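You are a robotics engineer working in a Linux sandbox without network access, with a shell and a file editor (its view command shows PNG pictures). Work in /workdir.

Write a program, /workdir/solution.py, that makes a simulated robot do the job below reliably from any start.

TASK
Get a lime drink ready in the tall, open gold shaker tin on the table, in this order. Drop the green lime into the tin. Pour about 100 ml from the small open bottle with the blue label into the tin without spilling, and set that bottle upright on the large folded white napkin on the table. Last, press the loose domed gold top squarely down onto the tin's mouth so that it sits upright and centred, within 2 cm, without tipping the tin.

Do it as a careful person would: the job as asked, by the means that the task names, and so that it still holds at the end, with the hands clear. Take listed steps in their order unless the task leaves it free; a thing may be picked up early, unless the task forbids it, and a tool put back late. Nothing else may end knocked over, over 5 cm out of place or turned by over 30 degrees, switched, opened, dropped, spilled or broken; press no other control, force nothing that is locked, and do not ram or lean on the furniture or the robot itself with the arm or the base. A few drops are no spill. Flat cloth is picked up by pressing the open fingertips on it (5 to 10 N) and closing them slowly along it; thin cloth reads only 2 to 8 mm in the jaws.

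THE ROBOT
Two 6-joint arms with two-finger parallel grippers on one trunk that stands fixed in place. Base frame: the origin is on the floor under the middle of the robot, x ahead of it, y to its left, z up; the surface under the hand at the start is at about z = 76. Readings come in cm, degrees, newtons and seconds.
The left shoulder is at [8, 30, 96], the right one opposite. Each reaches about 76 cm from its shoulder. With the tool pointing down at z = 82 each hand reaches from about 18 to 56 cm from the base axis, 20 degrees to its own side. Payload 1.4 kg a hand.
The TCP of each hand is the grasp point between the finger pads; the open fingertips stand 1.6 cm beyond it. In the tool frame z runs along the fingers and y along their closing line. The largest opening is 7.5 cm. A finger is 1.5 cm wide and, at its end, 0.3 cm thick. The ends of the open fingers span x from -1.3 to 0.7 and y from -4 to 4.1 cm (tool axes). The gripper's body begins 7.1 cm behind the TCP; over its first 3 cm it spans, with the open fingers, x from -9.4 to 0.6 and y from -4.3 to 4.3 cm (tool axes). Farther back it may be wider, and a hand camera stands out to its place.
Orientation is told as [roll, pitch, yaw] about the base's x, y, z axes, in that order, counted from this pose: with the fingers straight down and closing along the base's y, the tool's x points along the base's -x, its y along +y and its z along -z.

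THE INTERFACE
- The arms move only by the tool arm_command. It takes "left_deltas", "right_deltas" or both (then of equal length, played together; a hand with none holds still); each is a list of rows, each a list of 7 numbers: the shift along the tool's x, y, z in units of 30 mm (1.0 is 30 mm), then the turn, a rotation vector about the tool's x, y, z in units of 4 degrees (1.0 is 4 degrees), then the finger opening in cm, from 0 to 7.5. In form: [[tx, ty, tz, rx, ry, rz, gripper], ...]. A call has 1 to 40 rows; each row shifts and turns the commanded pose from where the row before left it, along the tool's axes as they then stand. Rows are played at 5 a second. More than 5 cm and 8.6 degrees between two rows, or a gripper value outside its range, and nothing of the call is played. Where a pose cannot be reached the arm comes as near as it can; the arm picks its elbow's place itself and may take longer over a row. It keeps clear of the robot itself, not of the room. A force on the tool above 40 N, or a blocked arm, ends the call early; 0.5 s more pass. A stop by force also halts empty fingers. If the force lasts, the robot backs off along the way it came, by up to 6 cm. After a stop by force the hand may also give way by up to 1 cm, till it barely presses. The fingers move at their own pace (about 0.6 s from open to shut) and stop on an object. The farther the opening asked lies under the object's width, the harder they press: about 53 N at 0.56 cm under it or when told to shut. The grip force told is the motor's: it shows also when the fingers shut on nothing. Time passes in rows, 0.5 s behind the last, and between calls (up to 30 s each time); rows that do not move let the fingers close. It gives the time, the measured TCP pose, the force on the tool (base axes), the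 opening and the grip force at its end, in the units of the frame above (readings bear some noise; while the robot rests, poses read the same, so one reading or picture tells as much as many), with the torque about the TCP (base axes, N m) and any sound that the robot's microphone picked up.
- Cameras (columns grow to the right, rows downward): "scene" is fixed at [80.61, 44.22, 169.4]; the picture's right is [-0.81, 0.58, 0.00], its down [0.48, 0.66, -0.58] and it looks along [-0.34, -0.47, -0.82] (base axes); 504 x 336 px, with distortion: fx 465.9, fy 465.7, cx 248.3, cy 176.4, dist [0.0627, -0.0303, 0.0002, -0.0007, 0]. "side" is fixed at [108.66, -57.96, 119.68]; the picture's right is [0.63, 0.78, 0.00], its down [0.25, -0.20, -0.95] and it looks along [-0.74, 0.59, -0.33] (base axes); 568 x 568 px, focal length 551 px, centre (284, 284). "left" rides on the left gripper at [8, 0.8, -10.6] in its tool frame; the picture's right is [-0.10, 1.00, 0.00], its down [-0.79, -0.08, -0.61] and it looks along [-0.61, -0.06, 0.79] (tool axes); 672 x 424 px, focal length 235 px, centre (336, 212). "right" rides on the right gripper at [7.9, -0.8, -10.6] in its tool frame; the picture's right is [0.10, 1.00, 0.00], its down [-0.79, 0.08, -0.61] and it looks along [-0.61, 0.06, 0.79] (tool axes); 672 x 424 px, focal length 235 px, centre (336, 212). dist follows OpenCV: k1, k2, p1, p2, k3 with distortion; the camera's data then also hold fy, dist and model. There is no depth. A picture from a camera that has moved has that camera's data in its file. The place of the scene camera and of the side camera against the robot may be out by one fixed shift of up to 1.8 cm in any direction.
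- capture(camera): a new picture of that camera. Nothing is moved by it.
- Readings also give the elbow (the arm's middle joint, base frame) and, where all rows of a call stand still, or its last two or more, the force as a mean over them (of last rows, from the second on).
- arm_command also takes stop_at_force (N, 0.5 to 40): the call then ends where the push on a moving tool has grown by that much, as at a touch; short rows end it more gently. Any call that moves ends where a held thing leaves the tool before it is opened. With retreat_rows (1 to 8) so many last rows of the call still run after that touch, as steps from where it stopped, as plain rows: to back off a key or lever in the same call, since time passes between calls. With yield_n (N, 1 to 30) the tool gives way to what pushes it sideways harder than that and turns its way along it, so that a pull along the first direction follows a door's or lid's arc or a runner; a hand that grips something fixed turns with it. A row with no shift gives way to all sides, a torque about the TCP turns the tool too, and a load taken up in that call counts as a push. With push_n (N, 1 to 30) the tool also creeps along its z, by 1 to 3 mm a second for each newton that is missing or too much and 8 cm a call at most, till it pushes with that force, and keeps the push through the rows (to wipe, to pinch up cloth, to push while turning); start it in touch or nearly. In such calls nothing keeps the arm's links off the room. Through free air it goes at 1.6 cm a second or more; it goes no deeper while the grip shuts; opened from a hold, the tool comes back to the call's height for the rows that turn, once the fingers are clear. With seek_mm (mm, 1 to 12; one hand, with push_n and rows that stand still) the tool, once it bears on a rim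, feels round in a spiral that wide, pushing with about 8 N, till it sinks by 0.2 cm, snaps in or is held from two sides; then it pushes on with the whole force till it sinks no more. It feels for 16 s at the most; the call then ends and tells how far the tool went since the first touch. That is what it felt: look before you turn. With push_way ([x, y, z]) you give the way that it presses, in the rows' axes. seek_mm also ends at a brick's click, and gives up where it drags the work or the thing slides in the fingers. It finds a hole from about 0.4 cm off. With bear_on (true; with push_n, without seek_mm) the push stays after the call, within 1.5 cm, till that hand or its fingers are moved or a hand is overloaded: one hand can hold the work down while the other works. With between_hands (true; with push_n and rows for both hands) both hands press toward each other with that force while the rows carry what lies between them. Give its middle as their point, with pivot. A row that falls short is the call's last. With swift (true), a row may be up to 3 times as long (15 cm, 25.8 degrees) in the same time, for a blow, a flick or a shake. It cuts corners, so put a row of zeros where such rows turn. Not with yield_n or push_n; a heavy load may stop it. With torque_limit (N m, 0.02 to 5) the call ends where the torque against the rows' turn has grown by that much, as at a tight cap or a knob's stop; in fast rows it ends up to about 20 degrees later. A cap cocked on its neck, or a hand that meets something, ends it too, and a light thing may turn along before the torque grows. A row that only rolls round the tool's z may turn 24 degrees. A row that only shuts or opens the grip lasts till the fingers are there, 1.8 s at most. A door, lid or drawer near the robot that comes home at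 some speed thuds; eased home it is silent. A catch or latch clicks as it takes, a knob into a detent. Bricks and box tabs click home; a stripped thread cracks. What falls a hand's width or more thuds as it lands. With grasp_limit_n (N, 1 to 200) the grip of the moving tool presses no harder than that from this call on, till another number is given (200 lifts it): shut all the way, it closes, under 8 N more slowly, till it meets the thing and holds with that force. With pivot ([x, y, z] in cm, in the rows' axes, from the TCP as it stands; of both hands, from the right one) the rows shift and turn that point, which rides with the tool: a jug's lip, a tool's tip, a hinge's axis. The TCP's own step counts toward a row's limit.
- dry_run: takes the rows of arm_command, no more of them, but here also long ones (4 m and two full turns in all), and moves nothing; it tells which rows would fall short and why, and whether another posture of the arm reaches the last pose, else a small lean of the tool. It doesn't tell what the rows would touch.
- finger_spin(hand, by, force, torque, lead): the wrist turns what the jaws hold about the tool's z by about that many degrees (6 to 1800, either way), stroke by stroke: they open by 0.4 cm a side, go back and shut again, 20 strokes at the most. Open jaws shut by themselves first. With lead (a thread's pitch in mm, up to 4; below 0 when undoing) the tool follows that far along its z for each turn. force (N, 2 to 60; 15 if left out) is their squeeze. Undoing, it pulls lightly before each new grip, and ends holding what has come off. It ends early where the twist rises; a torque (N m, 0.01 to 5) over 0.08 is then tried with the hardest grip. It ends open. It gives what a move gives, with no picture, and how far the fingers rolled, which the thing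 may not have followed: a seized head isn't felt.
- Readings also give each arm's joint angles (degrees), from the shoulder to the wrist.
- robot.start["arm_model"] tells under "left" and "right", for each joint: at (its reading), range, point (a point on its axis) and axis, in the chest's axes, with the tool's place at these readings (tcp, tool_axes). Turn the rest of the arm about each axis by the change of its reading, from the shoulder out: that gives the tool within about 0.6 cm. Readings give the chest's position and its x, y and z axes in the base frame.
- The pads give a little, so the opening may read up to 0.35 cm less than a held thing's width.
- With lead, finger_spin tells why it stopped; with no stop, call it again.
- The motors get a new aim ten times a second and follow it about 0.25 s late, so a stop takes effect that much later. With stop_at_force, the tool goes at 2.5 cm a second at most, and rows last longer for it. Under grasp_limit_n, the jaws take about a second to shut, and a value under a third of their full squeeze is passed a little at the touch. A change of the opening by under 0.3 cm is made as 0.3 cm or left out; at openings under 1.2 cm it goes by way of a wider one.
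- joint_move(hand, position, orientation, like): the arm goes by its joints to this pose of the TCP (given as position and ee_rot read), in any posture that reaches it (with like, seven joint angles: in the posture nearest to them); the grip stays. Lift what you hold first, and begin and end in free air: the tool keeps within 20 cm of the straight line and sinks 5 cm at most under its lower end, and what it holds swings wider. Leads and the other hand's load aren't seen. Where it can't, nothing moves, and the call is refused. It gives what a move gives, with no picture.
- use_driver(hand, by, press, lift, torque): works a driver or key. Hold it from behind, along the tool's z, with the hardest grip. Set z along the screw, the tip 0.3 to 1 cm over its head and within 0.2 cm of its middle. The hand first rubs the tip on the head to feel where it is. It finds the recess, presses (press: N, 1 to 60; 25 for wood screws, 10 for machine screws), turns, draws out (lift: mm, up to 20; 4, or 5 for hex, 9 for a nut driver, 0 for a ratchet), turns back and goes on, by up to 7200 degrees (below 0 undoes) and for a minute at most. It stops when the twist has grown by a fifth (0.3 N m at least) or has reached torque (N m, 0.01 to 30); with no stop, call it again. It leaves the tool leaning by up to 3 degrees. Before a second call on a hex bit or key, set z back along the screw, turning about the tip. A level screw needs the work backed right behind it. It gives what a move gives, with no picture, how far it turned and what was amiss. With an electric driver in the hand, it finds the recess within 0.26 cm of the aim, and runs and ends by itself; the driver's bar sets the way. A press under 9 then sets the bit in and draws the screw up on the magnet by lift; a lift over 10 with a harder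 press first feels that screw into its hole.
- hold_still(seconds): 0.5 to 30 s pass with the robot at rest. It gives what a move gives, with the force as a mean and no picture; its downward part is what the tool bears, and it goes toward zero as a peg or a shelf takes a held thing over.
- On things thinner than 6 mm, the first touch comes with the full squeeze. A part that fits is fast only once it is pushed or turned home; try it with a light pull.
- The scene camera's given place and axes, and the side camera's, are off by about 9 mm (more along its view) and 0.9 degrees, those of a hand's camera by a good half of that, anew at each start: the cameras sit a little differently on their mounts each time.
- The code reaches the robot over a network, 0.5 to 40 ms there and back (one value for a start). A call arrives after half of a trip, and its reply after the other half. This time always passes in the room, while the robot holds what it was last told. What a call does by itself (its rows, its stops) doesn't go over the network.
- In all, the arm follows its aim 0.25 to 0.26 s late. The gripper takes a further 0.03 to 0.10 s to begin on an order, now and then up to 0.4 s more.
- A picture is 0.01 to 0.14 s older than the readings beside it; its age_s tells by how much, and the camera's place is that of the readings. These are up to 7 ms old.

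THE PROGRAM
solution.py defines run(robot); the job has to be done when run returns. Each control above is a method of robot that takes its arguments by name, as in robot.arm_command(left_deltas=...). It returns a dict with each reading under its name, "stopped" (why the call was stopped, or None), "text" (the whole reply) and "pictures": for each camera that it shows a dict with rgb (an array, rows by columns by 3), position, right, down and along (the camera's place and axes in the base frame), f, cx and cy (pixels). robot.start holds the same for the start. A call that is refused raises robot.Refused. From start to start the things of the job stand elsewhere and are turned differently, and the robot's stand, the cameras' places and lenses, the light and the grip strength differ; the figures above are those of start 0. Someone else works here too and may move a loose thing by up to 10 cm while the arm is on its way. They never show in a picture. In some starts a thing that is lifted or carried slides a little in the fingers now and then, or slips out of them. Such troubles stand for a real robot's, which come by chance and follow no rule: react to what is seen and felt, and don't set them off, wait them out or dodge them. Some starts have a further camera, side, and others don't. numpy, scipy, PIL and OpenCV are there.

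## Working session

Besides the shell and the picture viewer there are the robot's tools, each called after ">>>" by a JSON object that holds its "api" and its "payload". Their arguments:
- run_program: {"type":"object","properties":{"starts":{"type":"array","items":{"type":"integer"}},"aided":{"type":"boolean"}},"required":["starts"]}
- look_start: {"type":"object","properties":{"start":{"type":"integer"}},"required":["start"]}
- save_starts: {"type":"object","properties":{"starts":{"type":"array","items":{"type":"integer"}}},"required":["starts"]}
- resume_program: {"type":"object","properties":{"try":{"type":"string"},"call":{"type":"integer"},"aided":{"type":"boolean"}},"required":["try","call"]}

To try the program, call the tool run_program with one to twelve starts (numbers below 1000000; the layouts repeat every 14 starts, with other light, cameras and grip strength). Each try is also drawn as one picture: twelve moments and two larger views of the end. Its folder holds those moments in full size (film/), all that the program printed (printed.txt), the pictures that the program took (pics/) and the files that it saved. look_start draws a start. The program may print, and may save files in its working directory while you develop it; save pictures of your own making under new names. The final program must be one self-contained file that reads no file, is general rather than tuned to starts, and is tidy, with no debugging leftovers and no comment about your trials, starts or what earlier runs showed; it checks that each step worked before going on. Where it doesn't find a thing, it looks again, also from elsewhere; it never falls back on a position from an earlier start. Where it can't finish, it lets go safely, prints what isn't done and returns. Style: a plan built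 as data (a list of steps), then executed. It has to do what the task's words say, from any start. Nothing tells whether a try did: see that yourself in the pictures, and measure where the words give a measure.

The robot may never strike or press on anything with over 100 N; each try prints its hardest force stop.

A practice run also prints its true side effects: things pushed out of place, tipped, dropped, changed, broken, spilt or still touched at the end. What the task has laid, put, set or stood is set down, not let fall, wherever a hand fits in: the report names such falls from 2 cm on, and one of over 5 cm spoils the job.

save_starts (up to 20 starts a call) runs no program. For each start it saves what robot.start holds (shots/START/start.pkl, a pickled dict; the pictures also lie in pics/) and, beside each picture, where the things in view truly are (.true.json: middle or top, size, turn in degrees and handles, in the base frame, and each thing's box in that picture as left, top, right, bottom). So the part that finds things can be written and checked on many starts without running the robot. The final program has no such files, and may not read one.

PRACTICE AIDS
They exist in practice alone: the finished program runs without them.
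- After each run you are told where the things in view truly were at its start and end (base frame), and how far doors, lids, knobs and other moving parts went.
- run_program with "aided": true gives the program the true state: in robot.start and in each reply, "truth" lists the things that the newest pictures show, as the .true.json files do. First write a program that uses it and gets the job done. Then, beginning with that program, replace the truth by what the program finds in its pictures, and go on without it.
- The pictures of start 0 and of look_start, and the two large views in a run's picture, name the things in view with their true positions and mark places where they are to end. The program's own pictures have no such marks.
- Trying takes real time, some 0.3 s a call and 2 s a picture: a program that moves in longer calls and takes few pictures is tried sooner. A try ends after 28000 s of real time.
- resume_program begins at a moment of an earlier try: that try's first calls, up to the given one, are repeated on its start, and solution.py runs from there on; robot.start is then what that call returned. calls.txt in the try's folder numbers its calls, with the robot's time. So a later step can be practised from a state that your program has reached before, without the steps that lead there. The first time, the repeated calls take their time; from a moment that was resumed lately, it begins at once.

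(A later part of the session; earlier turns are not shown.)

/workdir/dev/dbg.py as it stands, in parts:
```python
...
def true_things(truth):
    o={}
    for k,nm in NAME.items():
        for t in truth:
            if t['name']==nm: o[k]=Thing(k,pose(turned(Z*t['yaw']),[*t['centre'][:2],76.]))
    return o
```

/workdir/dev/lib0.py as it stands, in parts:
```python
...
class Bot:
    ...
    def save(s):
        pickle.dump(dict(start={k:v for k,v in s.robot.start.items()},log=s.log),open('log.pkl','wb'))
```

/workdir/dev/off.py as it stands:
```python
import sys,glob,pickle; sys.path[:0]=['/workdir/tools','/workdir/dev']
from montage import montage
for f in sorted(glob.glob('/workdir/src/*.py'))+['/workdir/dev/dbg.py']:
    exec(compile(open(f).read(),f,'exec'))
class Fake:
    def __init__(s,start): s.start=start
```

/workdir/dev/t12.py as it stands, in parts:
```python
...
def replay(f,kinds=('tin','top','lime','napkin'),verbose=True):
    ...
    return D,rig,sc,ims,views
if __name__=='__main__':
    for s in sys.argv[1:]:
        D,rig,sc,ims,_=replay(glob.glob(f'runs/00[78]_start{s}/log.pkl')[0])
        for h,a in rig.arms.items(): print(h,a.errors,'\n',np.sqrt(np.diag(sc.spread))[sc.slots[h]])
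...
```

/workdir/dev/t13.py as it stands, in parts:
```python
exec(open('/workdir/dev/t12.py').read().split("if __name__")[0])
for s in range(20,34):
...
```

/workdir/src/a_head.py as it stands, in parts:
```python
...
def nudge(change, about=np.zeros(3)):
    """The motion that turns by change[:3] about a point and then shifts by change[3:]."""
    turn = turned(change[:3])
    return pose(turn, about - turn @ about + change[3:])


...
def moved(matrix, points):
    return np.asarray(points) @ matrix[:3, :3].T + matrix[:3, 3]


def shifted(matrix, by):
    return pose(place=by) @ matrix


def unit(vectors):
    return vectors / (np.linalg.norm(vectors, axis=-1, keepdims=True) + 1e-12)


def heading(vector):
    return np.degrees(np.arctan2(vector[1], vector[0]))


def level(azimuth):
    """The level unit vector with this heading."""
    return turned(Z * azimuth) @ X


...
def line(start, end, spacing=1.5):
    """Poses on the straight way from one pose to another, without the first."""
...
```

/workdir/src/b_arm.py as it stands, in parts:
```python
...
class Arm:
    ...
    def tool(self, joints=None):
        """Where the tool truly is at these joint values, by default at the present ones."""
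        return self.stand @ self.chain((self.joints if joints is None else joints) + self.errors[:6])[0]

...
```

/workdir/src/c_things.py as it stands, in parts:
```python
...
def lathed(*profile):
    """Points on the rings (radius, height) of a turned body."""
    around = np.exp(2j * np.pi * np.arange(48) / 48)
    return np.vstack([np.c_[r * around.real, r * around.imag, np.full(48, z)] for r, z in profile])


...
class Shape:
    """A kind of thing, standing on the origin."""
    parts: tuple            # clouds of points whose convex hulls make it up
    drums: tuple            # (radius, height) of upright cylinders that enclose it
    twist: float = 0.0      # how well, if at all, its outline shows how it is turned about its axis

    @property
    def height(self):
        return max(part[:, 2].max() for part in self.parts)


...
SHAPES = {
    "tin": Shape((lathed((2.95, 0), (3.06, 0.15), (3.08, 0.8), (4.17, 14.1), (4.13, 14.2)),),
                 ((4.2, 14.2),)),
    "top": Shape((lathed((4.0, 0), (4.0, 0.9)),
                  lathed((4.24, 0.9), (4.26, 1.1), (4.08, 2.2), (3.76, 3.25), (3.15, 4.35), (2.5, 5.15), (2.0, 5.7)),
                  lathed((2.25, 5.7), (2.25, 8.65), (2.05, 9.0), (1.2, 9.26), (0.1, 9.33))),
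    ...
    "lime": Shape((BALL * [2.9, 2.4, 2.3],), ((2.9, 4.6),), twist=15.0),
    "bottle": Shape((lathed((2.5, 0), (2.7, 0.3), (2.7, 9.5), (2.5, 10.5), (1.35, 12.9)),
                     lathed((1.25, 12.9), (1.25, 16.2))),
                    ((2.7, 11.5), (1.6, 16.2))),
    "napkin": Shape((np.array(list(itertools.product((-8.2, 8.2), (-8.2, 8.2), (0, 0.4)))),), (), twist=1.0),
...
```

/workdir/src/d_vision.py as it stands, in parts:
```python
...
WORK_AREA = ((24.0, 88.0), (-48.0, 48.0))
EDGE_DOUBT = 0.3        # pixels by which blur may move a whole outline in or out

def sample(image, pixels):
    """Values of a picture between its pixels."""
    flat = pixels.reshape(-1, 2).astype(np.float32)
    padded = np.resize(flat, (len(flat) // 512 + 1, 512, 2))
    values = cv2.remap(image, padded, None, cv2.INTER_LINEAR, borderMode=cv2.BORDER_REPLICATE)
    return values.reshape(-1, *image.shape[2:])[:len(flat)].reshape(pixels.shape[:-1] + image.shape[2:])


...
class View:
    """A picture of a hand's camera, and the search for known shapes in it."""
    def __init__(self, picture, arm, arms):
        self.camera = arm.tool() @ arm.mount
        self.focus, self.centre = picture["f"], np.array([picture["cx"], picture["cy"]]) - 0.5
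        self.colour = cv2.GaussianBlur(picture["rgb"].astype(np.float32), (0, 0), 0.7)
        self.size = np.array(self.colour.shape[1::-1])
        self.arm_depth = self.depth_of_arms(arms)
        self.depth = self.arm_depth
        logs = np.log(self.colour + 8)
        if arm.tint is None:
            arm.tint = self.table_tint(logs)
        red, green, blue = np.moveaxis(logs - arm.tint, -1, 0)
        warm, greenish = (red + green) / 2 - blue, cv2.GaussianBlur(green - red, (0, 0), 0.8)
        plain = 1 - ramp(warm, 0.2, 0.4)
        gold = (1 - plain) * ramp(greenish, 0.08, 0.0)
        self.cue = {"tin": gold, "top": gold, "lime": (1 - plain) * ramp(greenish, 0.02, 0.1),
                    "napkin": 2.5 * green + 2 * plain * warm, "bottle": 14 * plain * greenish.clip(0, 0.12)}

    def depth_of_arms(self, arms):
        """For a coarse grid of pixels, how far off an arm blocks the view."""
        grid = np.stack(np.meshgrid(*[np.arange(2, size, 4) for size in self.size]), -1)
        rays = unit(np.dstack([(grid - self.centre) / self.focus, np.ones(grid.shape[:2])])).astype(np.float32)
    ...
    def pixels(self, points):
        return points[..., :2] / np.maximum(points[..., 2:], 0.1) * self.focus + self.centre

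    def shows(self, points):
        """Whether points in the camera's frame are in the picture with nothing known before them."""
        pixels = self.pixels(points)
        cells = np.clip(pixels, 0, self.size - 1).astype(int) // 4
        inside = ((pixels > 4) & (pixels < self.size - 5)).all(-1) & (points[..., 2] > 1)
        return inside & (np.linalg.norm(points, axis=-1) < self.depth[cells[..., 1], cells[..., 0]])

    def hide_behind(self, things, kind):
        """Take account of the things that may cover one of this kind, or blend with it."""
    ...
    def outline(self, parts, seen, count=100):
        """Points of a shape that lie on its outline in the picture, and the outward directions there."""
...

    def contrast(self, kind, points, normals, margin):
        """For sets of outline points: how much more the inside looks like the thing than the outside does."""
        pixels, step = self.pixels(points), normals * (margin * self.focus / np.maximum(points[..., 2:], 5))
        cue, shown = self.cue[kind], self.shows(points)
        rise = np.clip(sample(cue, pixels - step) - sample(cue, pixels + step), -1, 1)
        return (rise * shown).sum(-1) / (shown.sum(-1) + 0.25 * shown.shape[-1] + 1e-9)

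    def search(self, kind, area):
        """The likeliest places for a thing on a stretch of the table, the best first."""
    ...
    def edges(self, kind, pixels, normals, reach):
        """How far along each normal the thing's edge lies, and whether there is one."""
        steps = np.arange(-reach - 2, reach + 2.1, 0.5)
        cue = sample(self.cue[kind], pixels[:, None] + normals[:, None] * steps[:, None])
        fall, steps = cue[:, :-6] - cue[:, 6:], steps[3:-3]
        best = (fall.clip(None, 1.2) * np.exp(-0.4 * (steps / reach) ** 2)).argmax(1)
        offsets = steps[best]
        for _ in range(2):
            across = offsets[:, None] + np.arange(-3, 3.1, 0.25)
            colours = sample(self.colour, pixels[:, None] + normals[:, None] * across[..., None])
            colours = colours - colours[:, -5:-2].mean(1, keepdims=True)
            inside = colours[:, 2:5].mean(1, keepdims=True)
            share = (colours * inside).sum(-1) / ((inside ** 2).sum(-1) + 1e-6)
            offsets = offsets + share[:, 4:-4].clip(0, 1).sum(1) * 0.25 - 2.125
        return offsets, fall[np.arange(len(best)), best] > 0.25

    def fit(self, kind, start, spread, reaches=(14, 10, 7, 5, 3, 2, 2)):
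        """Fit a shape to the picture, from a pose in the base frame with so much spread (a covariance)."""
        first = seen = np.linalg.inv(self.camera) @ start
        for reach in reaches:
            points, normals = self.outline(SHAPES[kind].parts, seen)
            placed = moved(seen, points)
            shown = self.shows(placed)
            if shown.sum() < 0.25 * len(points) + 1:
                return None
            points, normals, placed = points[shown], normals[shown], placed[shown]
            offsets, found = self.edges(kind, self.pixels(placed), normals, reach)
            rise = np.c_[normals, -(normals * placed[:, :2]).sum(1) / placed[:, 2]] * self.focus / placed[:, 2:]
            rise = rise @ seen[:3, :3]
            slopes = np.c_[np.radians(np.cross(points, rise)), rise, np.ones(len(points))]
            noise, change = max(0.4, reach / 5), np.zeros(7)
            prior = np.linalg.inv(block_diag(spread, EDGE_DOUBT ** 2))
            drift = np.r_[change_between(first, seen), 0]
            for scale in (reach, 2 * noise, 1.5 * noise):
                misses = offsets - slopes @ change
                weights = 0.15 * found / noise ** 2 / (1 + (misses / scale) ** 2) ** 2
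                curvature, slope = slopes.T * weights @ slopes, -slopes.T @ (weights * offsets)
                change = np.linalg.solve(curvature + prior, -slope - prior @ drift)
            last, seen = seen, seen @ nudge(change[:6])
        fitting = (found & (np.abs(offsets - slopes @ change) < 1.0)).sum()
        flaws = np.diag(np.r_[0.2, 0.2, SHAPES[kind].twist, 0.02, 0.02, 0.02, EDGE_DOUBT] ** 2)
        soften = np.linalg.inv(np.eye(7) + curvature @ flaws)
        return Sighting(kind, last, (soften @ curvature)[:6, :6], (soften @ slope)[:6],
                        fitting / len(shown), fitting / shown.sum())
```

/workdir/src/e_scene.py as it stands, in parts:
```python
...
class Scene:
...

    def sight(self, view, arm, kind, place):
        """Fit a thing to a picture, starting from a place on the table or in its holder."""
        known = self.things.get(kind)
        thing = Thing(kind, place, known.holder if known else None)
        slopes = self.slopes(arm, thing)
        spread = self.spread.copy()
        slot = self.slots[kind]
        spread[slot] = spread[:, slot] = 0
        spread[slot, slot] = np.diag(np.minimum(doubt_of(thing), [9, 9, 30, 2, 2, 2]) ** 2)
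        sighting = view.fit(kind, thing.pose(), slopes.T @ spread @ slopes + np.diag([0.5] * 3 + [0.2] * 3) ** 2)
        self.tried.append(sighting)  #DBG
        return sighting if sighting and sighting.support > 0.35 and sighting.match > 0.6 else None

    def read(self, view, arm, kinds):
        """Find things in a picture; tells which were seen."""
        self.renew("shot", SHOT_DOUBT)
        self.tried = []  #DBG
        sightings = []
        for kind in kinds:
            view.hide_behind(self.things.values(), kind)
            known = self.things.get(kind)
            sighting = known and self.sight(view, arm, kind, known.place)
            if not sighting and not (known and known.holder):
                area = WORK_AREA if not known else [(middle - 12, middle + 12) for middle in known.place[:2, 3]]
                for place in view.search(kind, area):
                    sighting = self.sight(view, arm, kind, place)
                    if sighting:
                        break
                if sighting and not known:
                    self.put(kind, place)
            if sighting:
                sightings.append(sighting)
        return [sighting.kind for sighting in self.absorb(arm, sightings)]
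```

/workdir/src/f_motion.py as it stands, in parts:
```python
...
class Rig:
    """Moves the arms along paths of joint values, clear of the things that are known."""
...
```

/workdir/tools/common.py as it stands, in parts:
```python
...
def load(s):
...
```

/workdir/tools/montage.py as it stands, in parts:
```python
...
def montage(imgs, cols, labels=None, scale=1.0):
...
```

View /workdir/out/m1.png

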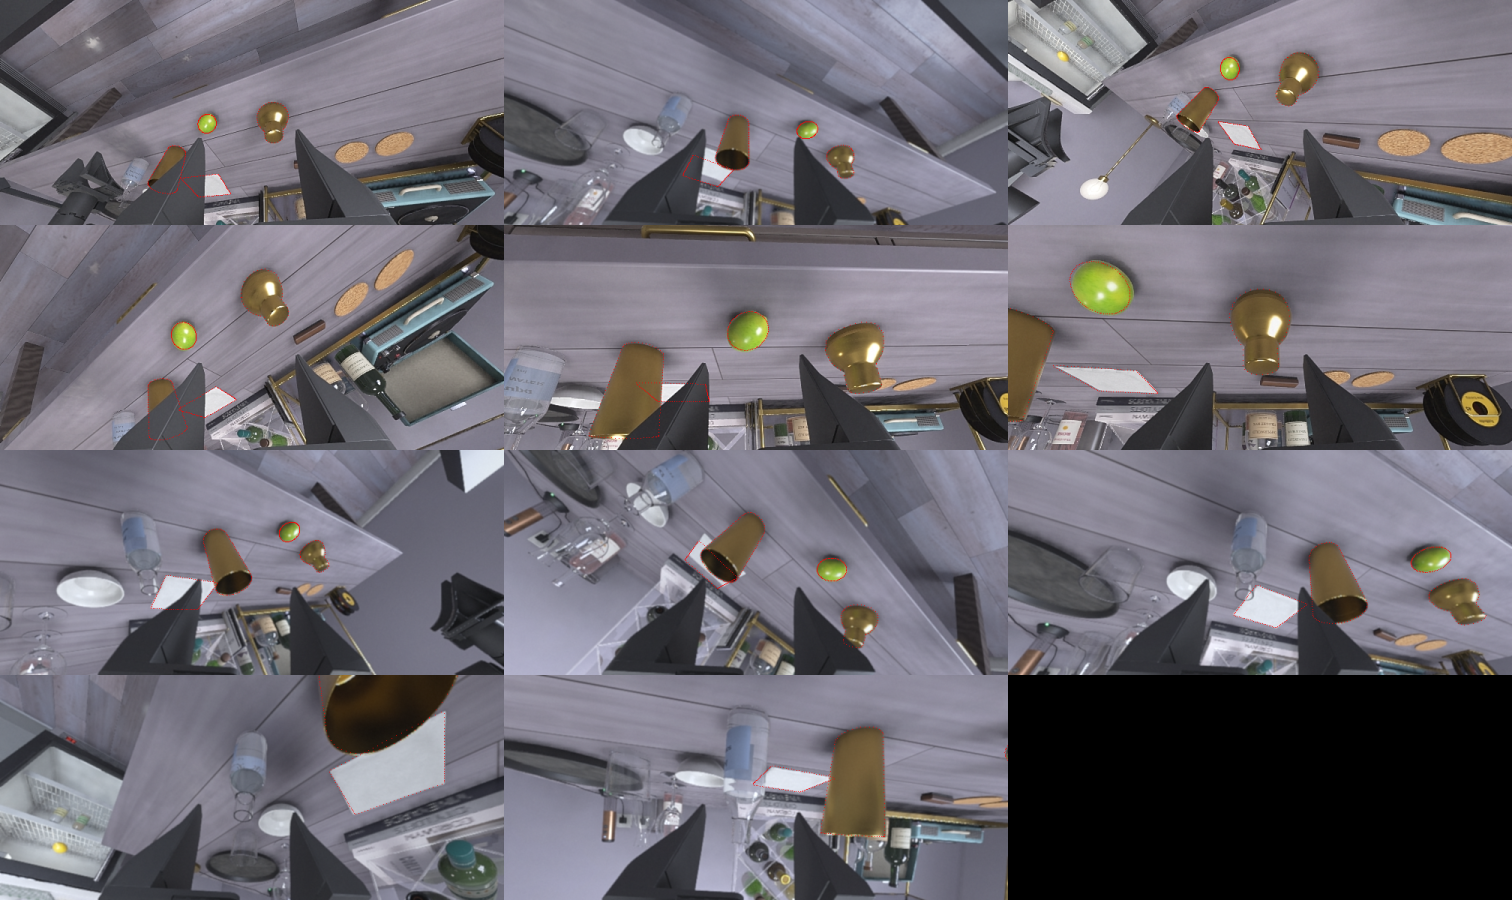

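```bash
cd /workdir && python3 - <<'E'
s=open('src/e_scene.py').read()
s=s.replace("def sight(self, view, arm, kind, place):","def sight(self, view, arm, kind, place, support):")
s=s.replace("sighting.support > 0.35 and sighting.match > 0.6","sighting.support > support and sighting.match > 0.6")
s=s.replace("self.sight(view, arm, kind, known.place)","self.sight(view, arm, kind, known.place, 0.4)")
s=s.replace("sighting = self.sight(view, arm, kind, place)","sighting = self.sight(view, arm, kind, place, 0.65)")
open('src/e_scene.py','w').write(s)
E
cat > dev/t14.py <<'E'
exec(open('/workdir/dev/t12.py').read().split("if __name__")[0])
def tensor(colour):
    L=np.log(colour+8); ch=np.dstack([L.mean(2),2*(L[...,0]-L[...,1]),1.2*(L[...,2]-L[...,1])])
    gx=cv2.Sobel(ch,cv2.CV_32F,1,0,scale=1/8); gy=cv2.Sobel(ch,cv2.CV_32F,0,1,scale=1/8)
    return cv2.GaussianBlur(np.dstack([(gx*gx-gy*gy).sum(2),(2*gx*gy).sum(2)]),(0,0),0.6)
out=[]
for s in range(20,34):
    D,rig,sc,ims,views=replay(glob.glob(f'runs/00[78]_start{s}/log.pkl')[0],verbose=False); T=true_things(D['start']['truth'])
    for l,v in zip(D['log'],views):
        if l['hand']!='right': continue
        T.update(true_things(l['truth']))
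        arm=rig.arms['right']; C=arm.tool(l['joints']['right'])@arm.mount
        bias=np.mean([sc.things[k].place[:3,3]-T[k].place[:3,3] for k in('tin',)],0)
        out.append(dict(s=s,tag=l['tag'],rgb=l['pic']['rgb'],C=C,place=shifted(T['bottle'].place,bias),l=l))
pickle.dump(out,open('out/bottle_views.pkl','wb'))
rs=np.arange(0.6,3.3,0.04); zs=np.arange(17,-0.6,-0.04); acc=np.zeros((3,len(zs),len(rs))); n=0
def ev(J,u,t):
    j=sample(J,u); e=-(j[...,0]*(t[...,0]**2-t[...,1]**2)+j[...,1]*2*t[...,0]*t[...,1]); return e/(np.linalg.norm(j,axis=-1)+0.012**2)
for o in out:
    if o['tag']!='bottle': continue
    J=tensor(cv2.GaussianBlur(o['rgb'].astype(np.float32),(0,0),0.7)); c=o['place'][:3,3]; Ci=np.linalg.inv(o['C']); az=heading(o['C'][:3,3]-c)
    px=lambda P:(lambda Q:Q[...,:2]/Q[...,2:]*234.8+[335.5,211.5])(moved(Ci,P))
    R,Zz=np.meshgrid(rs,zs)
    for k,angs in enumerate((range(-50,51,10),range(130,231,10))):
        for a in angs:
            P=c+R[...,None]*level(az+a)+Zz[...,None]*Z; u=px(P); acc[k]+=ev(J,u,unit(px(P+0.01*level(az+a+90))-u))/11
    for a in(-84,84):
        P=c+R[...,None]*level(az+a)+Zz[...,None]*Z; u=px(P); acc[2]+=ev(J,u,unit(px(P+0.01*Z)-u))/2
    n+=1
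ims=[]
for a in acc/n:
    im=cv2.applyColorMap(np.clip((a+0.2)*280,0,255).astype(np.uint8),cv2.COLORMAP_INFERNO); im=cv2.resize(im,None,fx=4,fy=2)
    for z in range(17): y=int((17-z)/0.04*2); cv2.line(im,(0,y),(8,y),(255,255,255)); cv2.putText(im,str(z),(9,y+4),0,0.4,(255,255,255))
    for r in(1,1.5,2,2.5,3): x=int((r-0.6)/0.04*4); cv2.line(im,(x,0),(x,8),(255,255,255)); cv2.putText(im,str(r),(x-8,20),0,0.4,(255,255,255))
    ims.append(im)
cv2.imwrite('out/m1.png',montage(ims,3)); print(n)
E
python3 dev/t14.py
```

```text
    moved lime 19.0 5.5
    moved lime 19.0 6.3
    moved napkin 54.8 7.6
    moved napkin 129.4 9.0
    moved top 18259.7 7.6
36
```

View /workdir/out/m1.png

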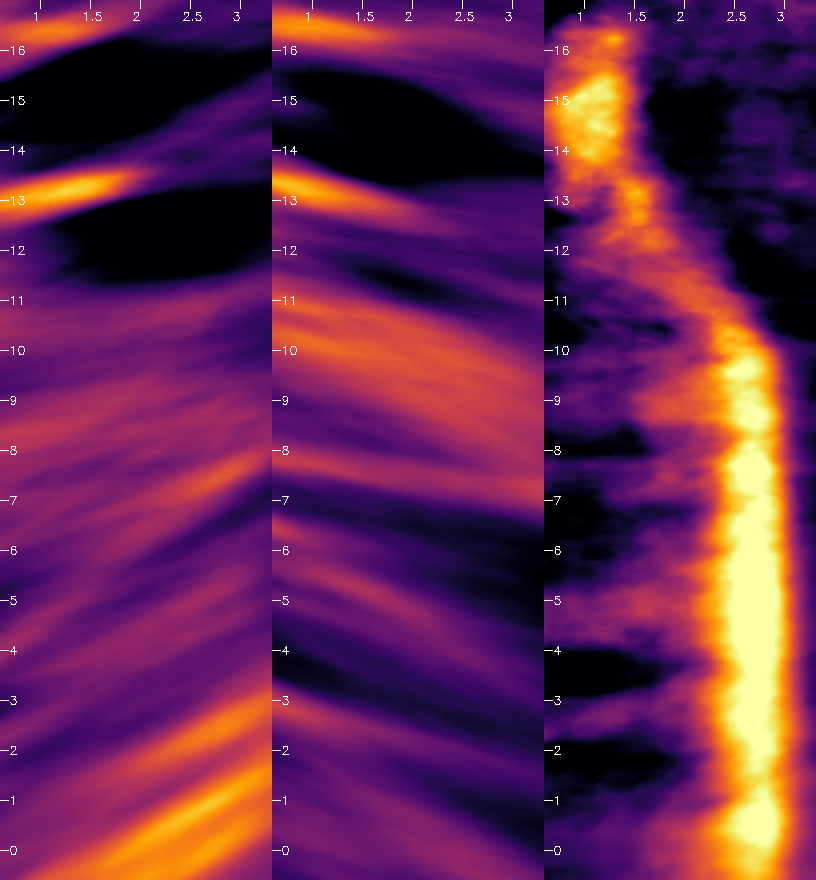

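```bash
cd /workdir && python3 - <<'E'
s=open('src/c_things.py').read()
s=s.replace('''    twist: float = 0.0      # how well, if at all, its outline shows how it is turned about its axis
''','''    twist: float = 0.0      # how well, if at all, its outline shows how it is turned about its axis
    rings: tuple = ()       # for glass, (radius, height) of the lines that show within its outline
''')
s=s.replace('''    "bottle": Shape((lathed((2.5, 0), (2.7, 0.3), (2.7, 9.5), (2.5, 10.5), (1.35, 12.9)),
                     lathed((1.25, 12.9), (1.25, 16.2))),
                    ((2.7, 11.5), (1.6, 16.2))),''','''    "bottle": Shape((lathed((2.68, 0.1), (2.68, 9.6), (2.35, 10.7), (1.45, 12.8)), lathed((1.18, 12.8), (1.18, 16.2))),
                    ((2.7, 11.5), (1.6, 16.2)),
                    rings=((1.15, 16.25), (1.15, 13.1), (2.7, 7.4), (2.7, 2.4), (2.6, 0.8))),''')
open('src/c_things.py','w').write(s)
s=open('src/d_vision.py').read()
s=s.replace('''                    "napkin": 2.5 * green + 2 * plain * warm, "bottle": 14 * plain * greenish.clip(0, 0.12)}
''','''                    "napkin": 2.5 * green + 2 * plain * warm, "bottle": 14 * plain * greenish.clip(0, 0.12)}
        layers = np.dstack([(red + green + blue) / 3, 2 * (red - green), 1.2 * (blue - green)]).astype(np.float32)
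        across, down = (cv2.Sobel(layers, -1, *way, scale=1 / 8) for way in ((1, 0), (0, 1)))
        self.grain = np.dstack([(across ** 2 - down ** 2).sum(2), (2 * across * down).sum(2)])
''')
s=s.replace('''    def contrast(self''','''    def lines(self, kind, seen):
        """The outline of a thing, and the rings that show through glass."""
        found = [self.outline(SHAPES[kind].parts, seen)]
        for ring in SHAPES[kind].rings:
            points = lathed(ring)[::2]
            along = self.pixels(moved(seen, points + 0.01 * np.cross(Z, points))) - self.pixels(moved(seen, points))
            found.append((points, unit(along[:, ::-1] * [1, -1])))
        return [np.vstack(part) for part in zip(*found)]

    def line_evidence(self, pixels, normals, blur=0.6):
        """From -1 to 1: whether there are lines or edges of any colour across these directions."""
        grain = sample(cv2.GaussianBlur(self.grain, (0, 0), blur), pixels)
        x, y = normals[..., 0], normals[..., 1]
        return (grain[..., 0] * (x * x - y * y) + grain[..., 1] * 2 * x * y) / (
            np.hypot(grain[..., 0], grain[..., 1]) + FAINT_EDGE ** 2)

    def sweep(self, kind, seen, spread):
        """The pose within a spread at which a glass thing's lines agree best with the picture."""
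        draws = np.random.default_rng(0).standard_normal((2000, 6)) @ np.linalg.cholesky(spread).T
        cost = np.linalg.inv(spread)
        best = np.zeros((1, 6))
        for width, blur, count in ((1.0, 1.5, 2000), (0.2, 1.0, 1000), (0.07, 0.6, 600)):
            points, normals = self.lines(kind, seen @ nudge(best[0]))
            changes = np.resize(best, (count, 6)) + width * draws[:count]
            turns = Rotation.from_rotvec(changes[:, :3], degrees=True).as_matrix()
            placed = moved(seen, points @ np.swapaxes(turns, 1, 2) + changes[:, None, 3:])
            shown = self.shows(placed)
            evidence = (self.line_evidence(self.pixels(placed), normals, blur) * shown).sum(1)
            scores = evidence / (shown.sum(1) + 0.2 * len(points)) - 0.002 * (changes @ cost * changes).sum(1)
            best = changes[np.argsort(-scores)[:count // 100]]
        return seen @ nudge(best[0])

    def contrast(self''')
s=s.replace('''        steps = np.arange(-reach - 2, reach + 2.1, 0.5)
''','''        steps = np.arange(-reach - 2, reach + 2.1, 0.5)
        if SHAPES[kind].rings:
            evidence = self.line_evidence(pixels[:, None] + normals[:, None] * steps[:, None], normals[:, None]).clip(0)
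            weights = evidence ** 4 * np.exp(-0.5 * (steps / reach) ** 2) + 1e-9
            return weights @ steps / weights.sum(1), evidence[:, np.abs(steps) < 1].max(1) > 0.4
''')
s=s.replace('''        for reach in reaches:
            points, normals = self.outline(SHAPES[kind].parts, seen)
''','''        reaches = (14, 10, 7, 5, 3, 2, 2)
        if SHAPES[kind].rings:
            seen, reaches = self.sweep(kind, seen, spread), (2, 2, 2)
        for reach in reaches:
            points, normals = self.lines(kind, seen)
''').replace("def fit(self, kind, start, spread, reaches=(14, 10, 7, 5, 3, 2, 2)):","def fit(self, kind, start, spread):")
s=s.replace("EDGE_DOUBT = 0.3 ","FAINT_EDGE = 0.012      # change of log colour per pixel that half counts as an edge\nEDGE_DOUBT = 0.3 ")
open('src/d_vision.py','w').write(s)
E
cat > dev/t15.py <<'E'
exec(open('/workdir/dev/t12.py').read().split("if __name__")[0])
V=pickle.load(open('out/bottle_views.pkl','rb')); D=pickle.load(open('runs/008_start22/log.pkl','rb')); rig=Rig(Fake(D['start'])); arm=rig.arms['right']; last=None
rng=np.random.default_rng(1); ims=[]
for o in V:
    l=o['l']
    if o['s']!=last: arm.tint=None; last=o['s']; print()
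    for h,a in rig.arms.items(): a.joints=l['joints'][h]; a.opening=l['opening'][h]
    v=View(l['pic'],arm,rig.arms.values()); v.camera=o['C']; t0=time.time()
    v.hide_behind(true_things(l['truth']).values(),'bottle')
    c=v.search('bottle',WORK_AREA); t1=time.time(); txt=''
    for p in c:
        s=v.fit('bottle',p,np.diag([0.6,0.6,0.1,2,2,0.25])**2)
        d=np.linalg.norm(p[:2,3]-o['place'][:2,3]); 
        if s: e=(o['C']@s.seen)[:3,3]-o['place'][:3,3]; txt+=' | %.1f %s %.2f/%.2f'%(d,np.round(e,1) if np.linalg.norm(e)<3 else 'X',s.support,s.match)
        else: txt+=' | %.1f none'%d
    P,n=v.lines('bottle',np.linalg.inv(o['C'])@o['place'])
    print(o['s'],o['tag'][:3],'%.2f %.2f vis %.1f'%(t1-t0,time.time()-t1,v.shows(moved(np.linalg.inv(o['C'])@o['place'],P)).mean()),txt)
E
python3 dev/t15.py
```

```text
20 hom 0.15 0.62 vis 0.5  | 2.7 [ 0.1 -0.   0.1] 0.34/0.69 | 2.3 [ 0.2  0.1 -0. ] 0.33/0.67 | 23.9 none
20 sur 0.14 0.51 vis 0.9  | 2.0 [ 1.5  1.4 -0.2] 0.47/0.54 | 4.7 [0.3 0.2 0.1] 0.48/0.56 | 21.0 X 0.23/0.42
20 sur 0.09 0.40 vis 0.4  | 42.2 X 0.40/0.46 | 39.0 none | 37.0 X 0.14/0.54

21 hom 0.09 0.27 vis 0.9  | 2.6 [-0.5 -0.1  0.2] 0.54/0.57 | 5.5 [-0.4 -0.1  0.1] 0.55/0.58
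21 sur 0.09 0.27 vis 1.0  | 3.2 [-0.2 -0.4  0.2] 0.66/0.66 | 2.6 [-0.2 -0.3  0.1] 0.67/0.67
21 sur 0.09 0.37 vis 1.0  | 4.3 [-0.2  0.1  0.2] 0.61/0.63 | 5.8 [ 0.3 -0.1  0. ] 0.59/0.60 | 65.1 none
21 nap 0.05 0.36 vis 0.0  | 52.2 X 0.31/0.52 | 14.3 X 0.14/0.26 | 58.3 X 0.42/0.47

22 hom 0.09 0.12 vis 1.0  | 1.3 [ 0.3 -0.  -0. ] 0.68/0.68
22 sur 0.08 0.38 vis 1.0  | 1.1 [ 0.1 -0.1 -0. ] 0.59/0.59 | 4.7 [-0.  -0.2  0. ] 0.60/0.60 | 9.0 X 0.29/0.29
22 sur 0.08 0.13 vis 1.0  | 1.9 [ 0.1 -0.2  0.1] 0.69/0.71
22 bot 0.07 0.14 vis 1.0  | 2.1 [-0.1 -0.2  0.1] 0.66/0.66
22 bot 0.06 0.40 vis 1.0  | 0.8 [-0.5  0.   0.4] 0.53/0.53 | 9.4 X 0.15/0.32 | 8.8 [ 0.6 -1.2  0.2] 0.46/0.46
22 bot 0.10 0.15 vis 1.0  | 1.8 [-0.1 -0.1  0.3] 0.60/0.60
22 nap 0.07 0.20 vis 0.0  | 69.4 X 0.32/0.35

23 hom 0.16 0.40 vis 1.0  | 1.2 [ 0.4  0.1 -0.1] 0.70/0.70 | 31.3 none | 17.8 none
23 sur 0.11 0.53 vis 1.0  | 0.2 [-0.  -0.3 -0.1] 0.59/0.59 | 5.2 [-0.  -0.4 -0.2] 0.59/0.59 | 57.4 X 0.39/0.39
23 sur 0.15 0.47 vis 1.0  | 1.0 [-0.1 -0.1  0.2] 0.69/0.69 | 56.5 X 0.35/0.44 | 7.8 [-1.3 -0.1 -0.2] 0.40/0.41
23 bot 0.09 0.55 vis 1.0  | 1.0 [ 0.1 -0.3  0.1] 0.65/0.65 | 46.6 X 0.38/0.56 | 10.2 X 0.22/0.43
23 bot 0.08 0.27 vis 1.0  | 1.5 [-0.  -0.4 -0.1] 0.59/0.59 | 7.8 X 0.42/0.42
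23 bot 0.14 0.54 vis 1.0  | 7.1 X 0.46/0.46 | 0.7 [-0.1 -0.3 -0.1] 0.57/0.57 | 20.4 none

24 hom 0.11 0.38 vis 1.0  | 1.0 [ 0.1  0.1 -0. ] 0.70/0.70 | 58.1 none | 20.6 none
24 sur 0.09 0.40 vis 1.0  | 1.2 [-0.3 -0.2  0.1] 0.65/0.65 | 4.0 [-0.3 -0.2  0. ] 0.67/0.67 | 54.6 X 0.30/0.34
24 sur 0.08 0.38 vis 0.8  | 2.7 [-0.2  0.2 -0. ] 0.59/0.70 | 2.3 [-0.1  0.2 -0. ] 0.57/0.67 | 55.1 none
24 bot 0.06 0.37 vis 1.0  | 3.8 [-0.1 -0.1  0.2] 0.62/0.62 | 10.3 [ 1.2 -0.3  0.1] 0.47/0.47 | 13.9 X 0.15/0.39
24 bot 0.05 0.37 vis 1.0  | 2.3 [-0.1  0.2  0.1] 0.50/0.50 | 69.1 X 0.33/0.43 | 52.9 X 0.27/0.63
24 bot 0.04 0.13 vis 1.0  | 0.9 [-0.  -0.3 -0. ] 0.68/0.68
24 nap 0.11 0.54 vis 0.2  | 4.5 X 0.19/0.53 | 4.4 none | 10.6 X 0.19/0.51

25 hom 0.10 0.46 vis 1.0  | 0.5 [-0.3 -0.2  0.1] 0.76/0.76 | 78.2 none | 69.3 none
25 sur 0.13 0.51 vis 0.5  | 0.7 [-0.1 -0.3  0. ] 0.38/0.76 | 71.5 X 0.38/0.55 | 61.3 X 0.39/0.42
25 sur 0.10 0.39 vis 0.0  | 63.4 X 0.19/0.48 | 68.8 X 0.22/0.46 | 45.7 none
25 bot 0.09 0.54 vis 1.0  | 3.6 [-0.1 -0.3  0.2] 0.57/0.57 | 9.4 X 0.40/0.40 | 8.8 X 0.28/0.35
25 bot 0.13 0.52 vis 1.0  | 2.8 [-0.1 -0.4  0.3] 0.57/0.57 | 9.4 X 0.40/0.40 | 15.9 X 0.15/0.52
25 bot 0.10 0.52 vis 1.0  | 1.8 [ 0.2 -0.3  0.1] 0.59/0.59 | 2.2 [-0.3 -0.1  0.3] 0.62/0.62 | 9.7 X 0.16/0.32
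25 nap 0.10 0.53 vis 0.0  | 11.4 X 0.29/0.32 | 18.0 X 0.35/0.39 | 19.1 X 0.31/0.38

26 hom 0.14 0.49 vis 0.9  | 2.2 [-0.3  0.2 -0. ] 0.53/0.57 | 24.8 X 0.19/0.33 | 25.3 X 0.43/0.43
26 sur 0.14 0.42 vis 1.0  | 0.4 [-0.5 -0.6 -0. ] 0.47/0.47 | 6.1 X 0.47/0.47 | 5.0 [-0.6 -0.8  0. ] 0.46/0.46
26 sur 0.08 0.37 vis 1.0  | 0.4 [-0.2  0.2 -0. ] 0.63/0.63 | 41.5 X 0.21/0.46 | 31.9 none
26 bot 0.07 0.39 vis 1.0  | 1.0 [-0.2 -0.4  0.1] 0.65/0.65 | 32.2 X 0.26/0.52 | 4.8 [-0.  -0.2  0. ] 0.64/0.64
26 bot 0.10 0.51 vis 1.0  | 0.4 [-0.2 -0.6  0.2] 0.55/0.55 | 6.4 X 0.41/0.41 | 6.6 [-0.3 -1.4  0.2] 0.57/0.57
26 bot 0.06 0.36 vis 1.0  | 40.0 X 0.18/0.45 | 50.1 none | 45.5 X 0.27/0.45
26 nap 0.05 0.37 vis 0.3  | 37.6 X 0.23/0.64 | 2.8 [ 0.1  0.3 -0.1] 0.22/0.67 | 5.8 X 0.44/0.46

27 hom 0.09 0.27 vis 1.0  | 0.9 [-0.1  0.   0. ] 0.55/0.55 | 3.4 [-0.2  0.   0.1] 0.57/0.57
27 sur 0.09 0.26 vis 1.0  | 0.9 [-0.1 -0.2  0.1] 0.61/0.61 | 60.4 X 0.23/0.34
27 sur 0.09 0.41 vis 1.0  | 3.4 [-0.1 -0.   0.2] 0.51/0.53 | 1.9 [ 0.1 -0.2  0.1] 0.51/0.53 | 62.6 none
27 bot 0.08 0.14 vis 1.0  | 0.2 [-0.1 -0.2  0.1] 0.60/0.60
27 bot 0.03 0.14 vis 1.0  | 0.2 [-0.  -0.1  0.2] 0.68/0.68
27 bot 0.06 0.50 vis 1.0  | 5.0 [ 0.  -0.2  0.1] 0.53/0.53 | 9.7 X 0.30/0.30 | 0.9 [-0.3 -0.2  0.2] 0.54/0.54

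28 hom 0.16 0.52 vis 1.0  | 0.5 [-0.4 -0.2 -0. ] 0.66/0.66 | 37.6 X 0.21/0.51 | 12.1 X 0.18/0.27
28 sur 0.09 0.40 vis 1.0  | 1.0 [-0.3 -0.5 -0. ] 0.55/0.55 | 5.9 [ 0.1 -0.  -0.2] 0.54/0.54 | 18.2 X 0.13/0.36
28 sur 0.08 0.38 vis 1.0  | 1.3 [-0.2 -0.1  0. ] 0.69/0.69 | 35.2 X 0.23/0.61 | 40.0 X 0.20/0.57
28 bot 0.07 0.38 vis 1.0  | 50.5 X 0.23/0.49 | 1.6 [-0.2 -0.3 -0.1] 0.68/0.68 | 57.8 X 0.20/0.48
28 bot 0.08 0.42 vis 1.0  | 2.8 [-0.1 -0.  -0. ] 0.59/0.59 | 7.6 [1.8 0.2 0. ] 0.46/0.46 | 4.5 [-0.2 -0.   0.1] 0.56/0.56
28 bot 0.09 0.43 vis 1.0  | 0.8 [-0.2 -0.1  0.1] 0.54/0.54 | 6.4 [ 0.5  0.5 -0.2] 0.54/0.54 | 45.4 X 0.20/0.57
28 nap 0.09 0.47 vis 1.0  | 1.6 [-0.2 -0.8  0.2] 0.59/0.59 | 4.1 [-0.2 -0.9  0.2] 0.57/0.57 | 21.7 X 0.16/0.25

29 hom 0.10 0.27 vis 1.0  | 0.0 [-0.1 -0.1 -0.1] 0.74/0.74 | 29.9 X 0.36/0.36
29 sur 0.13 0.14 vis 0.3  | 1.6 none
29 sur 0.09 0.00 vis 0.0 
29 bot 0.10 0.44 vis 1.0  | 2.3 [ 1.7  1.6 -0.2] 0.51/0.51 | 51.2 X 0.21/0.65 | 88.4 X 0.32/0.63
29 bot 0.15 0.56 vis 1.0  | 0.0 [ 0.  -0.2 -0. ] 0.66/0.66 | 31.7 none | 30.2 none
29 bot 0.16 0.40 vis 1.0  | 0.8 [-0.1 -0.2  0. ] 0.66/0.66 | 29.9 X 0.34/0.36
29 nap 0.12 0.16 vis 0.0  | 29.9 X 0.34/0.36

30 hom 0.10 0.38 vis 1.0  | 0.2 [ 0.1 -0.1 -0. ] 0.70/0.70 | 73.3 X 0.45/0.45 | 20.2 X 0.27/0.27
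30 sur 0.08 0.36 vis 0.5  | 76.8 X 0.38/0.61 | 1.6 [-0.  -0.1  0.1] 0.37/0.69 | 54.0 X 0.36/0.36
30 sur 0.08 0.36 vis 0.2  | 55.8 X 0.21/0.43 | 65.9 X 0.28/0.42 | 20.4 X 0.19/0.38
30 bot 0.09 0.36 vis 1.0  | 1.0 [-0.  -0.1  0.2] 0.71/0.71 | 45.1 X 0.19/0.46 | 4.1 [ 0.  -0.   0.1] 0.70/0.70
30 bot 0.07 0.34 vis 1.0  | 1.1 [ 0.1 -0.2  0.1] 0.74/0.74 | 72.6 X 0.19/0.63 | 63.6 X 0.24/0.62
30 bot 0.06 0.33 vis 1.0  | 1.2 [-0.1 -0.1 -0. ] 0.71/0.71 | 52.8 X 0.41/0.41 | 8.0 X 0.49/0.49
30 nap 0.07 0.18 vis 0.0  | 20.9 X 0.20/0.25

31 hom 0.15 0.55 vis 1.0  | 0.4 [ 0.1  0.  -0.1] 0.82/0.82 | 21.2 X 0.12/0.43 | 44.8 X 0.34/0.44
31 sur 0.10 0.42 vis 1.0  | 2.5 [ 0.1 -0.   0. ] 0.61/0.64 | 77.4 X 0.23/0.53 | 53.9 X 0.27/0.45
31 sur 0.09 0.40 vis 0.9  | 2.1 [ 0.5 -0.1 -0.2] 0.69/0.80 | 25.5 none | 63.4 none
31 bot 0.09 0.42 vis 1.0  | 0.5 [ 0.3  1.  -0.2] 0.57/0.57 | 5.5 [-0.1  0.2  0. ] 0.58/0.58 | 6.0 [ 0.2  1.  -0.2] 0.54/0.54
31 bot 0.10 0.40 vis 1.0  | 0.4 [ 0.1  0.1 -0.1] 0.73/0.73 | 22.0 X 0.23/0.62 | 57.7 none
31 bot 0.10 0.40 vis 1.0  | 1.2 [0.2 0.1 0. ] 0.61/0.61 | 5.7 [0.1 0.  0.2] 0.57/0.57 | 45.7 none
31 nap 0.07 0.57 vis 0.0  | 7.5 none | 8.0 X 0.06/0.23 | 17.0 X 0.18/0.37

32 hom 0.17 0.60 vis 1.0  | 1.3 [ 0.1 -0.2 -0. ] 0.66/0.66 | 4.4 [ 0.3 -0.2 -0.1] 0.66/0.66 | 28.5 X 0.10/0.34
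32 sur 0.16 0.52 vis 1.0  | 2.4 [ 0.  -0.1  0.1] 0.70/0.70 | 6.9 [ 0.  -0.2  0.1] 0.69/0.70 | 55.4 X 0.34/0.34
32 sur 0.10 0.44 vis 0.7  | 2.1 [ 0.5 -0.1 -0.2] 0.49/0.67 | 56.8 X 0.39/0.42 | 4.5 [ 0.7 -0.1 -0.3] 0.51/0.69
32 bot 0.10 0.29 vis 1.0  | 2.1 [ 0.  -0.3  0. ] 0.60/0.60 | 4.4 [ 0.  -0.3  0.1] 0.62/0.62
32 bot 0.07 0.44 vis 1.0  | 0.6 [ 1.5 -1.1  0.2] 0.45/0.45 | 6.3 [ 1.6 -1.2  0.1] 0.48/0.48 | 5.7 [0.1 0.  0.4] 0.52/0.52
32 bot 0.07 0.52 vis 1.0  | 1.2 [ 0.1 -0.   0.1] 0.60/0.60 | 8.1 [ 1.1 -0.8  0.2] 0.52/0.52 | 18.6 X 0.20/0.59

33 hom 0.11 0.41 vis 0.6  | 0.9 [ 0.2  0.  -0. ] 0.41/0.67 | 63.5 none | 4.7 [0.1 0.  0. ] 0.41/0.67
33 sur 0.10 0.41 vis 0.9  | 1.1 [-0.1 -0.3 -0.1] 0.65/0.69 | 58.0 X 0.17/0.50 | 5.4 [ 0.1 -0.2 -0.2] 0.65/0.69
33 sur 0.09 0.37 vis 1.0  | 1.7 [ 0.2 -0.1 -0. ] 0.65/0.65 | 59.7 X 0.30/0.51 | 5.0 [ 0.1 -0.   0.1] 0.66/0.66
33 bot 0.08 0.35 vis 1.0  | 0.1 [-0.  -0.2  0.1] 0.59/0.59 | 7.6 X 0.50/0.50 | 5.3 [-0.4 -0.5  0.1] 0.55/0.55
33 bot 0.06 0.37 vis 1.0  | 0.9 [ 0.1 -0.   0.1] 0.65/0.65 | 4.8 [ 0.  -0.   0.1] 0.66/0.66 | 7.4 [1.8 0.2 0. ] 0.50/0.50
33 bot 0.05 0.46 vis 1.0  | 0.9 [ 0.2 -0.1 -0.1] 0.68/0.68 | 23.7 none | 6.2 [ 0.2 -0.1 -0.1] 0.69/0.69
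33 nap 0.05 0.16 vis 0.0  | 35.3 X 0.44/0.44
```

```bash
cd /workdir && cat > dev/t16.py <<'E'
exec(open('/workdir/dev/t12.py').read().split("if __name__")[0])
V=pickle.load(open('out/bottle_views.pkl','rb')); D=pickle.load(open('runs/008_start22/log.pkl','rb')); rig=Rig(Fake(D['start'])); arm=rig.arms['right']; last=None
rows=[]
for i,o in enumerate(V):
    l=o['l']
    if o['s']!=last: arm.tint=None; last=o['s']
    for h,a in rig.arms.items(): a.joints=l['joints'][h]; a.opening=l['opening'][h]
    v=View(l['pic'],arm,rig.arms.values()); v.camera=o['C']
    v.hide_behind(true_things(l['truth']).values(),'bottle'); Ci=np.linalg.inv(o['C'])
    d=unit((o['place'][:3,3]-o['C'][:3,3])*[1,1,0]); el=np.degrees(np.arcsin(unit(o['C'][:3,3]-o['place'][:3,3]-Z*8)[2]))
    cands=[(p,2.) for p in v.search('bottle',WORK_AREA)]+[(o['place'],0.25)]+[(shifted(o['place'],d*k),0.4) for k in(-4,-2.5,-1.5,1.5,2.5,4)]
    for p,w in cands:
        seen=v.sweep('bottle',Ci@p,np.diag([0.4,0.4,0.1,w,w,0.15])**2); P,n=v.lines('bottle',seen); Q=moved(seen,P); sh=v.shows(Q)
        if sh.mean()<0.5: continue
        e=v.line_evidence(v.pixels(Q),n)*sh; m=len(P)-120; R=e[m:].reshape(5,24)
        P2,n2=v.outline(SHAPES['bottle'].parts[:1],seen,48); con=v.contrast('bottle',moved(seen,P2),n2,0.7)
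        z=P[:m,2]
        front=(P[m:,:2]@(np.linalg.inv(seen)[:2,3])>0).reshape(5,24)
        feats=[e[:m][(z>0.2)&(z<9.7)].mean(),e[:m][(z>9.7)&(z<12.9)].mean(),e[:m][z>12.9].mean(),e[:m][z<0.2].mean(),*R.mean(1)[:4],R[4][front[4]].mean(),R[4][~front[4]].mean(),con]
        rows.append([i,el,np.linalg.norm((o['C']@seen)[:2,3]-o['place'][:2,3]),sh.mean(),e.sum()/(sh.sum()+0.2*len(P)),*feats])
A=np.nan_to_num(np.array(rows)); np.save('out/bf.npy',A)
E
python3 dev/t16.py 2>/dev/null; python3 - <<'E'
import numpy as np
np.set_printoptions(precision=2,suppress=True,linewidth=170)
A=np.load('/workdir/out/bf.npy'); T=A[:,2]<0.55; F=A[:,2]>1.0; N=F&(A[:,2]<5); G=A[:,2]>5
print('cols: score side shoulder neck base mouth neckring lab1 lab2 floorfront floorback contrast')
for nm,m in(('true',T),('near',N),('far',G)):
    print(nm,m.sum()); print(np.percentile(A[m,4:],[2,10,50,90,98],axis=0))
from scipy.optimize import minimize
Xf=np.c_[A[:,5:],np.ones(len(A))]; y=np.where(T,1,-1); use=T|F
w=minimize(lambda w:np.log1p(np.exp(-y[use]*(Xf[use]@w))).sum()+0.3*(w[:-1]**2).sum(),np.zeros(Xf.shape[1])).x; print(w)
s=Xf@w
for nm,m in(('true',T),('near',N),('far',G)): print(nm,np.percentile(s[m],[0,2,10,50,90,98,100]))
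print([(int(a[0]),int(a[1]),round(x,1)) for a,x in zip(A[T],s[T]) if x<0.5])
E
```

```text
cols: score side shoulder neck base mouth neckring lab1 lab2 floorfront floorback contrast
true 274
[[ 0.34  0.3   0.25  0.13  0.   -0.01  0.02  0.1   0.    0.   -0.35  0.23]
 [ 0.36  0.66  0.38  0.33  0.39  0.17  0.31  0.2   0.1   0.3  -0.21  0.3 ]
 [ 0.47  0.82  0.65  0.6   0.6   0.58  0.59  0.42  0.27  0.64  0.06  0.4 ]
 [ 0.55  0.89  0.82  0.8   0.79  0.91  0.76  0.66  0.52  0.8   0.29  0.49]
 [ 0.61  0.92  0.94  0.91  0.86  0.96  0.83  0.83  0.64  0.86  0.41  0.58]]
near 297
[[ 0.12  0.12 -0.25 -0.14 -0.11 -0.23 -0.2  -0.14 -0.13 -0.11 -0.37  0.11]
 [ 0.16  0.22  0.02  0.04 -0.05 -0.1  -0.04 -0.   -0.03 -0.03 -0.23  0.18]
 [ 0.26  0.54  0.4   0.34  0.17  0.24  0.27  0.29  0.22  0.24  0.    0.33]
 [ 0.38  0.79  0.71  0.59  0.65  0.68  0.66  0.67  0.49  0.64  0.29  0.44]
 [ 0.43  0.85  0.85  0.74  0.85  0.8   0.88  0.8   0.67  0.85  0.48  0.5 ]]
far 50
[[ 0.11 -0.64 -0.24 -0.17 -0.24 -0.03 -0.15 -0.06 -0.1  -0.13 -0.11 -0.24]
 [ 0.13 -0.54 -0.13 -0.15 -0.06  0.   -0.01  0.03  0.   -0.01 -0.01 -0.17]
 [ 0.21  0.06  0.15  0.11  0.16  0.43  0.25  0.31  0.16  0.2   0.24 -0.04]
 [ 0.28  0.54  0.5   0.51  0.58  0.66  0.63  0.51  0.4   0.64  0.41  0.27]
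 [ 0.32  0.85  0.62  0.69  0.82  0.81  0.73  0.57  0.6   0.85  0.57  0.34]]
[ 2.41  2.89  1.72  2.51  2.19  2.96  0.7  -0.48  2.21  0.41  1.39 -8.71]
true [-3.44 -1.64  0.15  2.51  4.87  5.34  5.64]
near [-8.56 -6.   -5.06 -2.67  0.06  1.76  2.47]
far [-8.88 -7.62 -6.76 -4.95 -3.2  -1.21 -0.85]
[(0, 42, np.float64(-3.0)), (0, 42, np.float64(-3.2)), (0, 42, np.float64(-3.4)), (1, 35, np.float64(-1.1)), (1, 35, np.float64(-1.1)), (1, 35, np.float64(-1.5)), (3, 48, np.float64(-0.2)), (3, 48, np.float64(-0.4)), (3, 48, np.float64(-0.6)), (3, 48, np.float64(-0.8)), (15, 46, np.float64(-0.6)), (18, 14, np.float64(-0.7)), (19, 14, np.float64(0.2)), (19, 14, np.float64(0.3)), (24, 25, np.float64(0.1)), (24, 25, np.float64(-0.3)), (28, 56, np.float64(0.1)), (30, 16, np.float64(-0.4)), (31, 24, np.float64(-0.0)), (31, 24, np.float64(-1.2)), (32, 34, np.float64(0.3)), (34, 42, np.float64(0.5)), (34, 42, np.float64(0.5)), (35, 32, np.float64(-0.6)), (41, 44, np.float64(0.5)), (43, 35, np.float64(0.4)), (46, 16, np.float64(0.2)), (46, 16, np.float64(0.4)), (46, 16, np.float64(0.4)), (48, 38, np.float64(0.4)), (52, 34, np.float64(0.2)), (53, 33, np.float64(0.2)), (62, 51, np.float64(-0.1)), (62, 51, np.float64(-0.5)), (62, 51, np.float64(-0.5)), (62, 51, np.float64(-0.5)), (77, 47, np.float64(0.2)), (77, 47, np.float64(0.1)), (77, 47, np.float64(0.4)), (79, 35, np.float64(0.4)), (79, 35, np.float64(0.3)), (80, 16, np.float64(0.4)), (81, 47, np.float64(-1.9)), (81, 47, np.float64(-1.9)), (81, 47, np.float64(-1.5)), (81, 47, np.float64(-1.6)), (81, 47, np.float64(-1.7))]
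```

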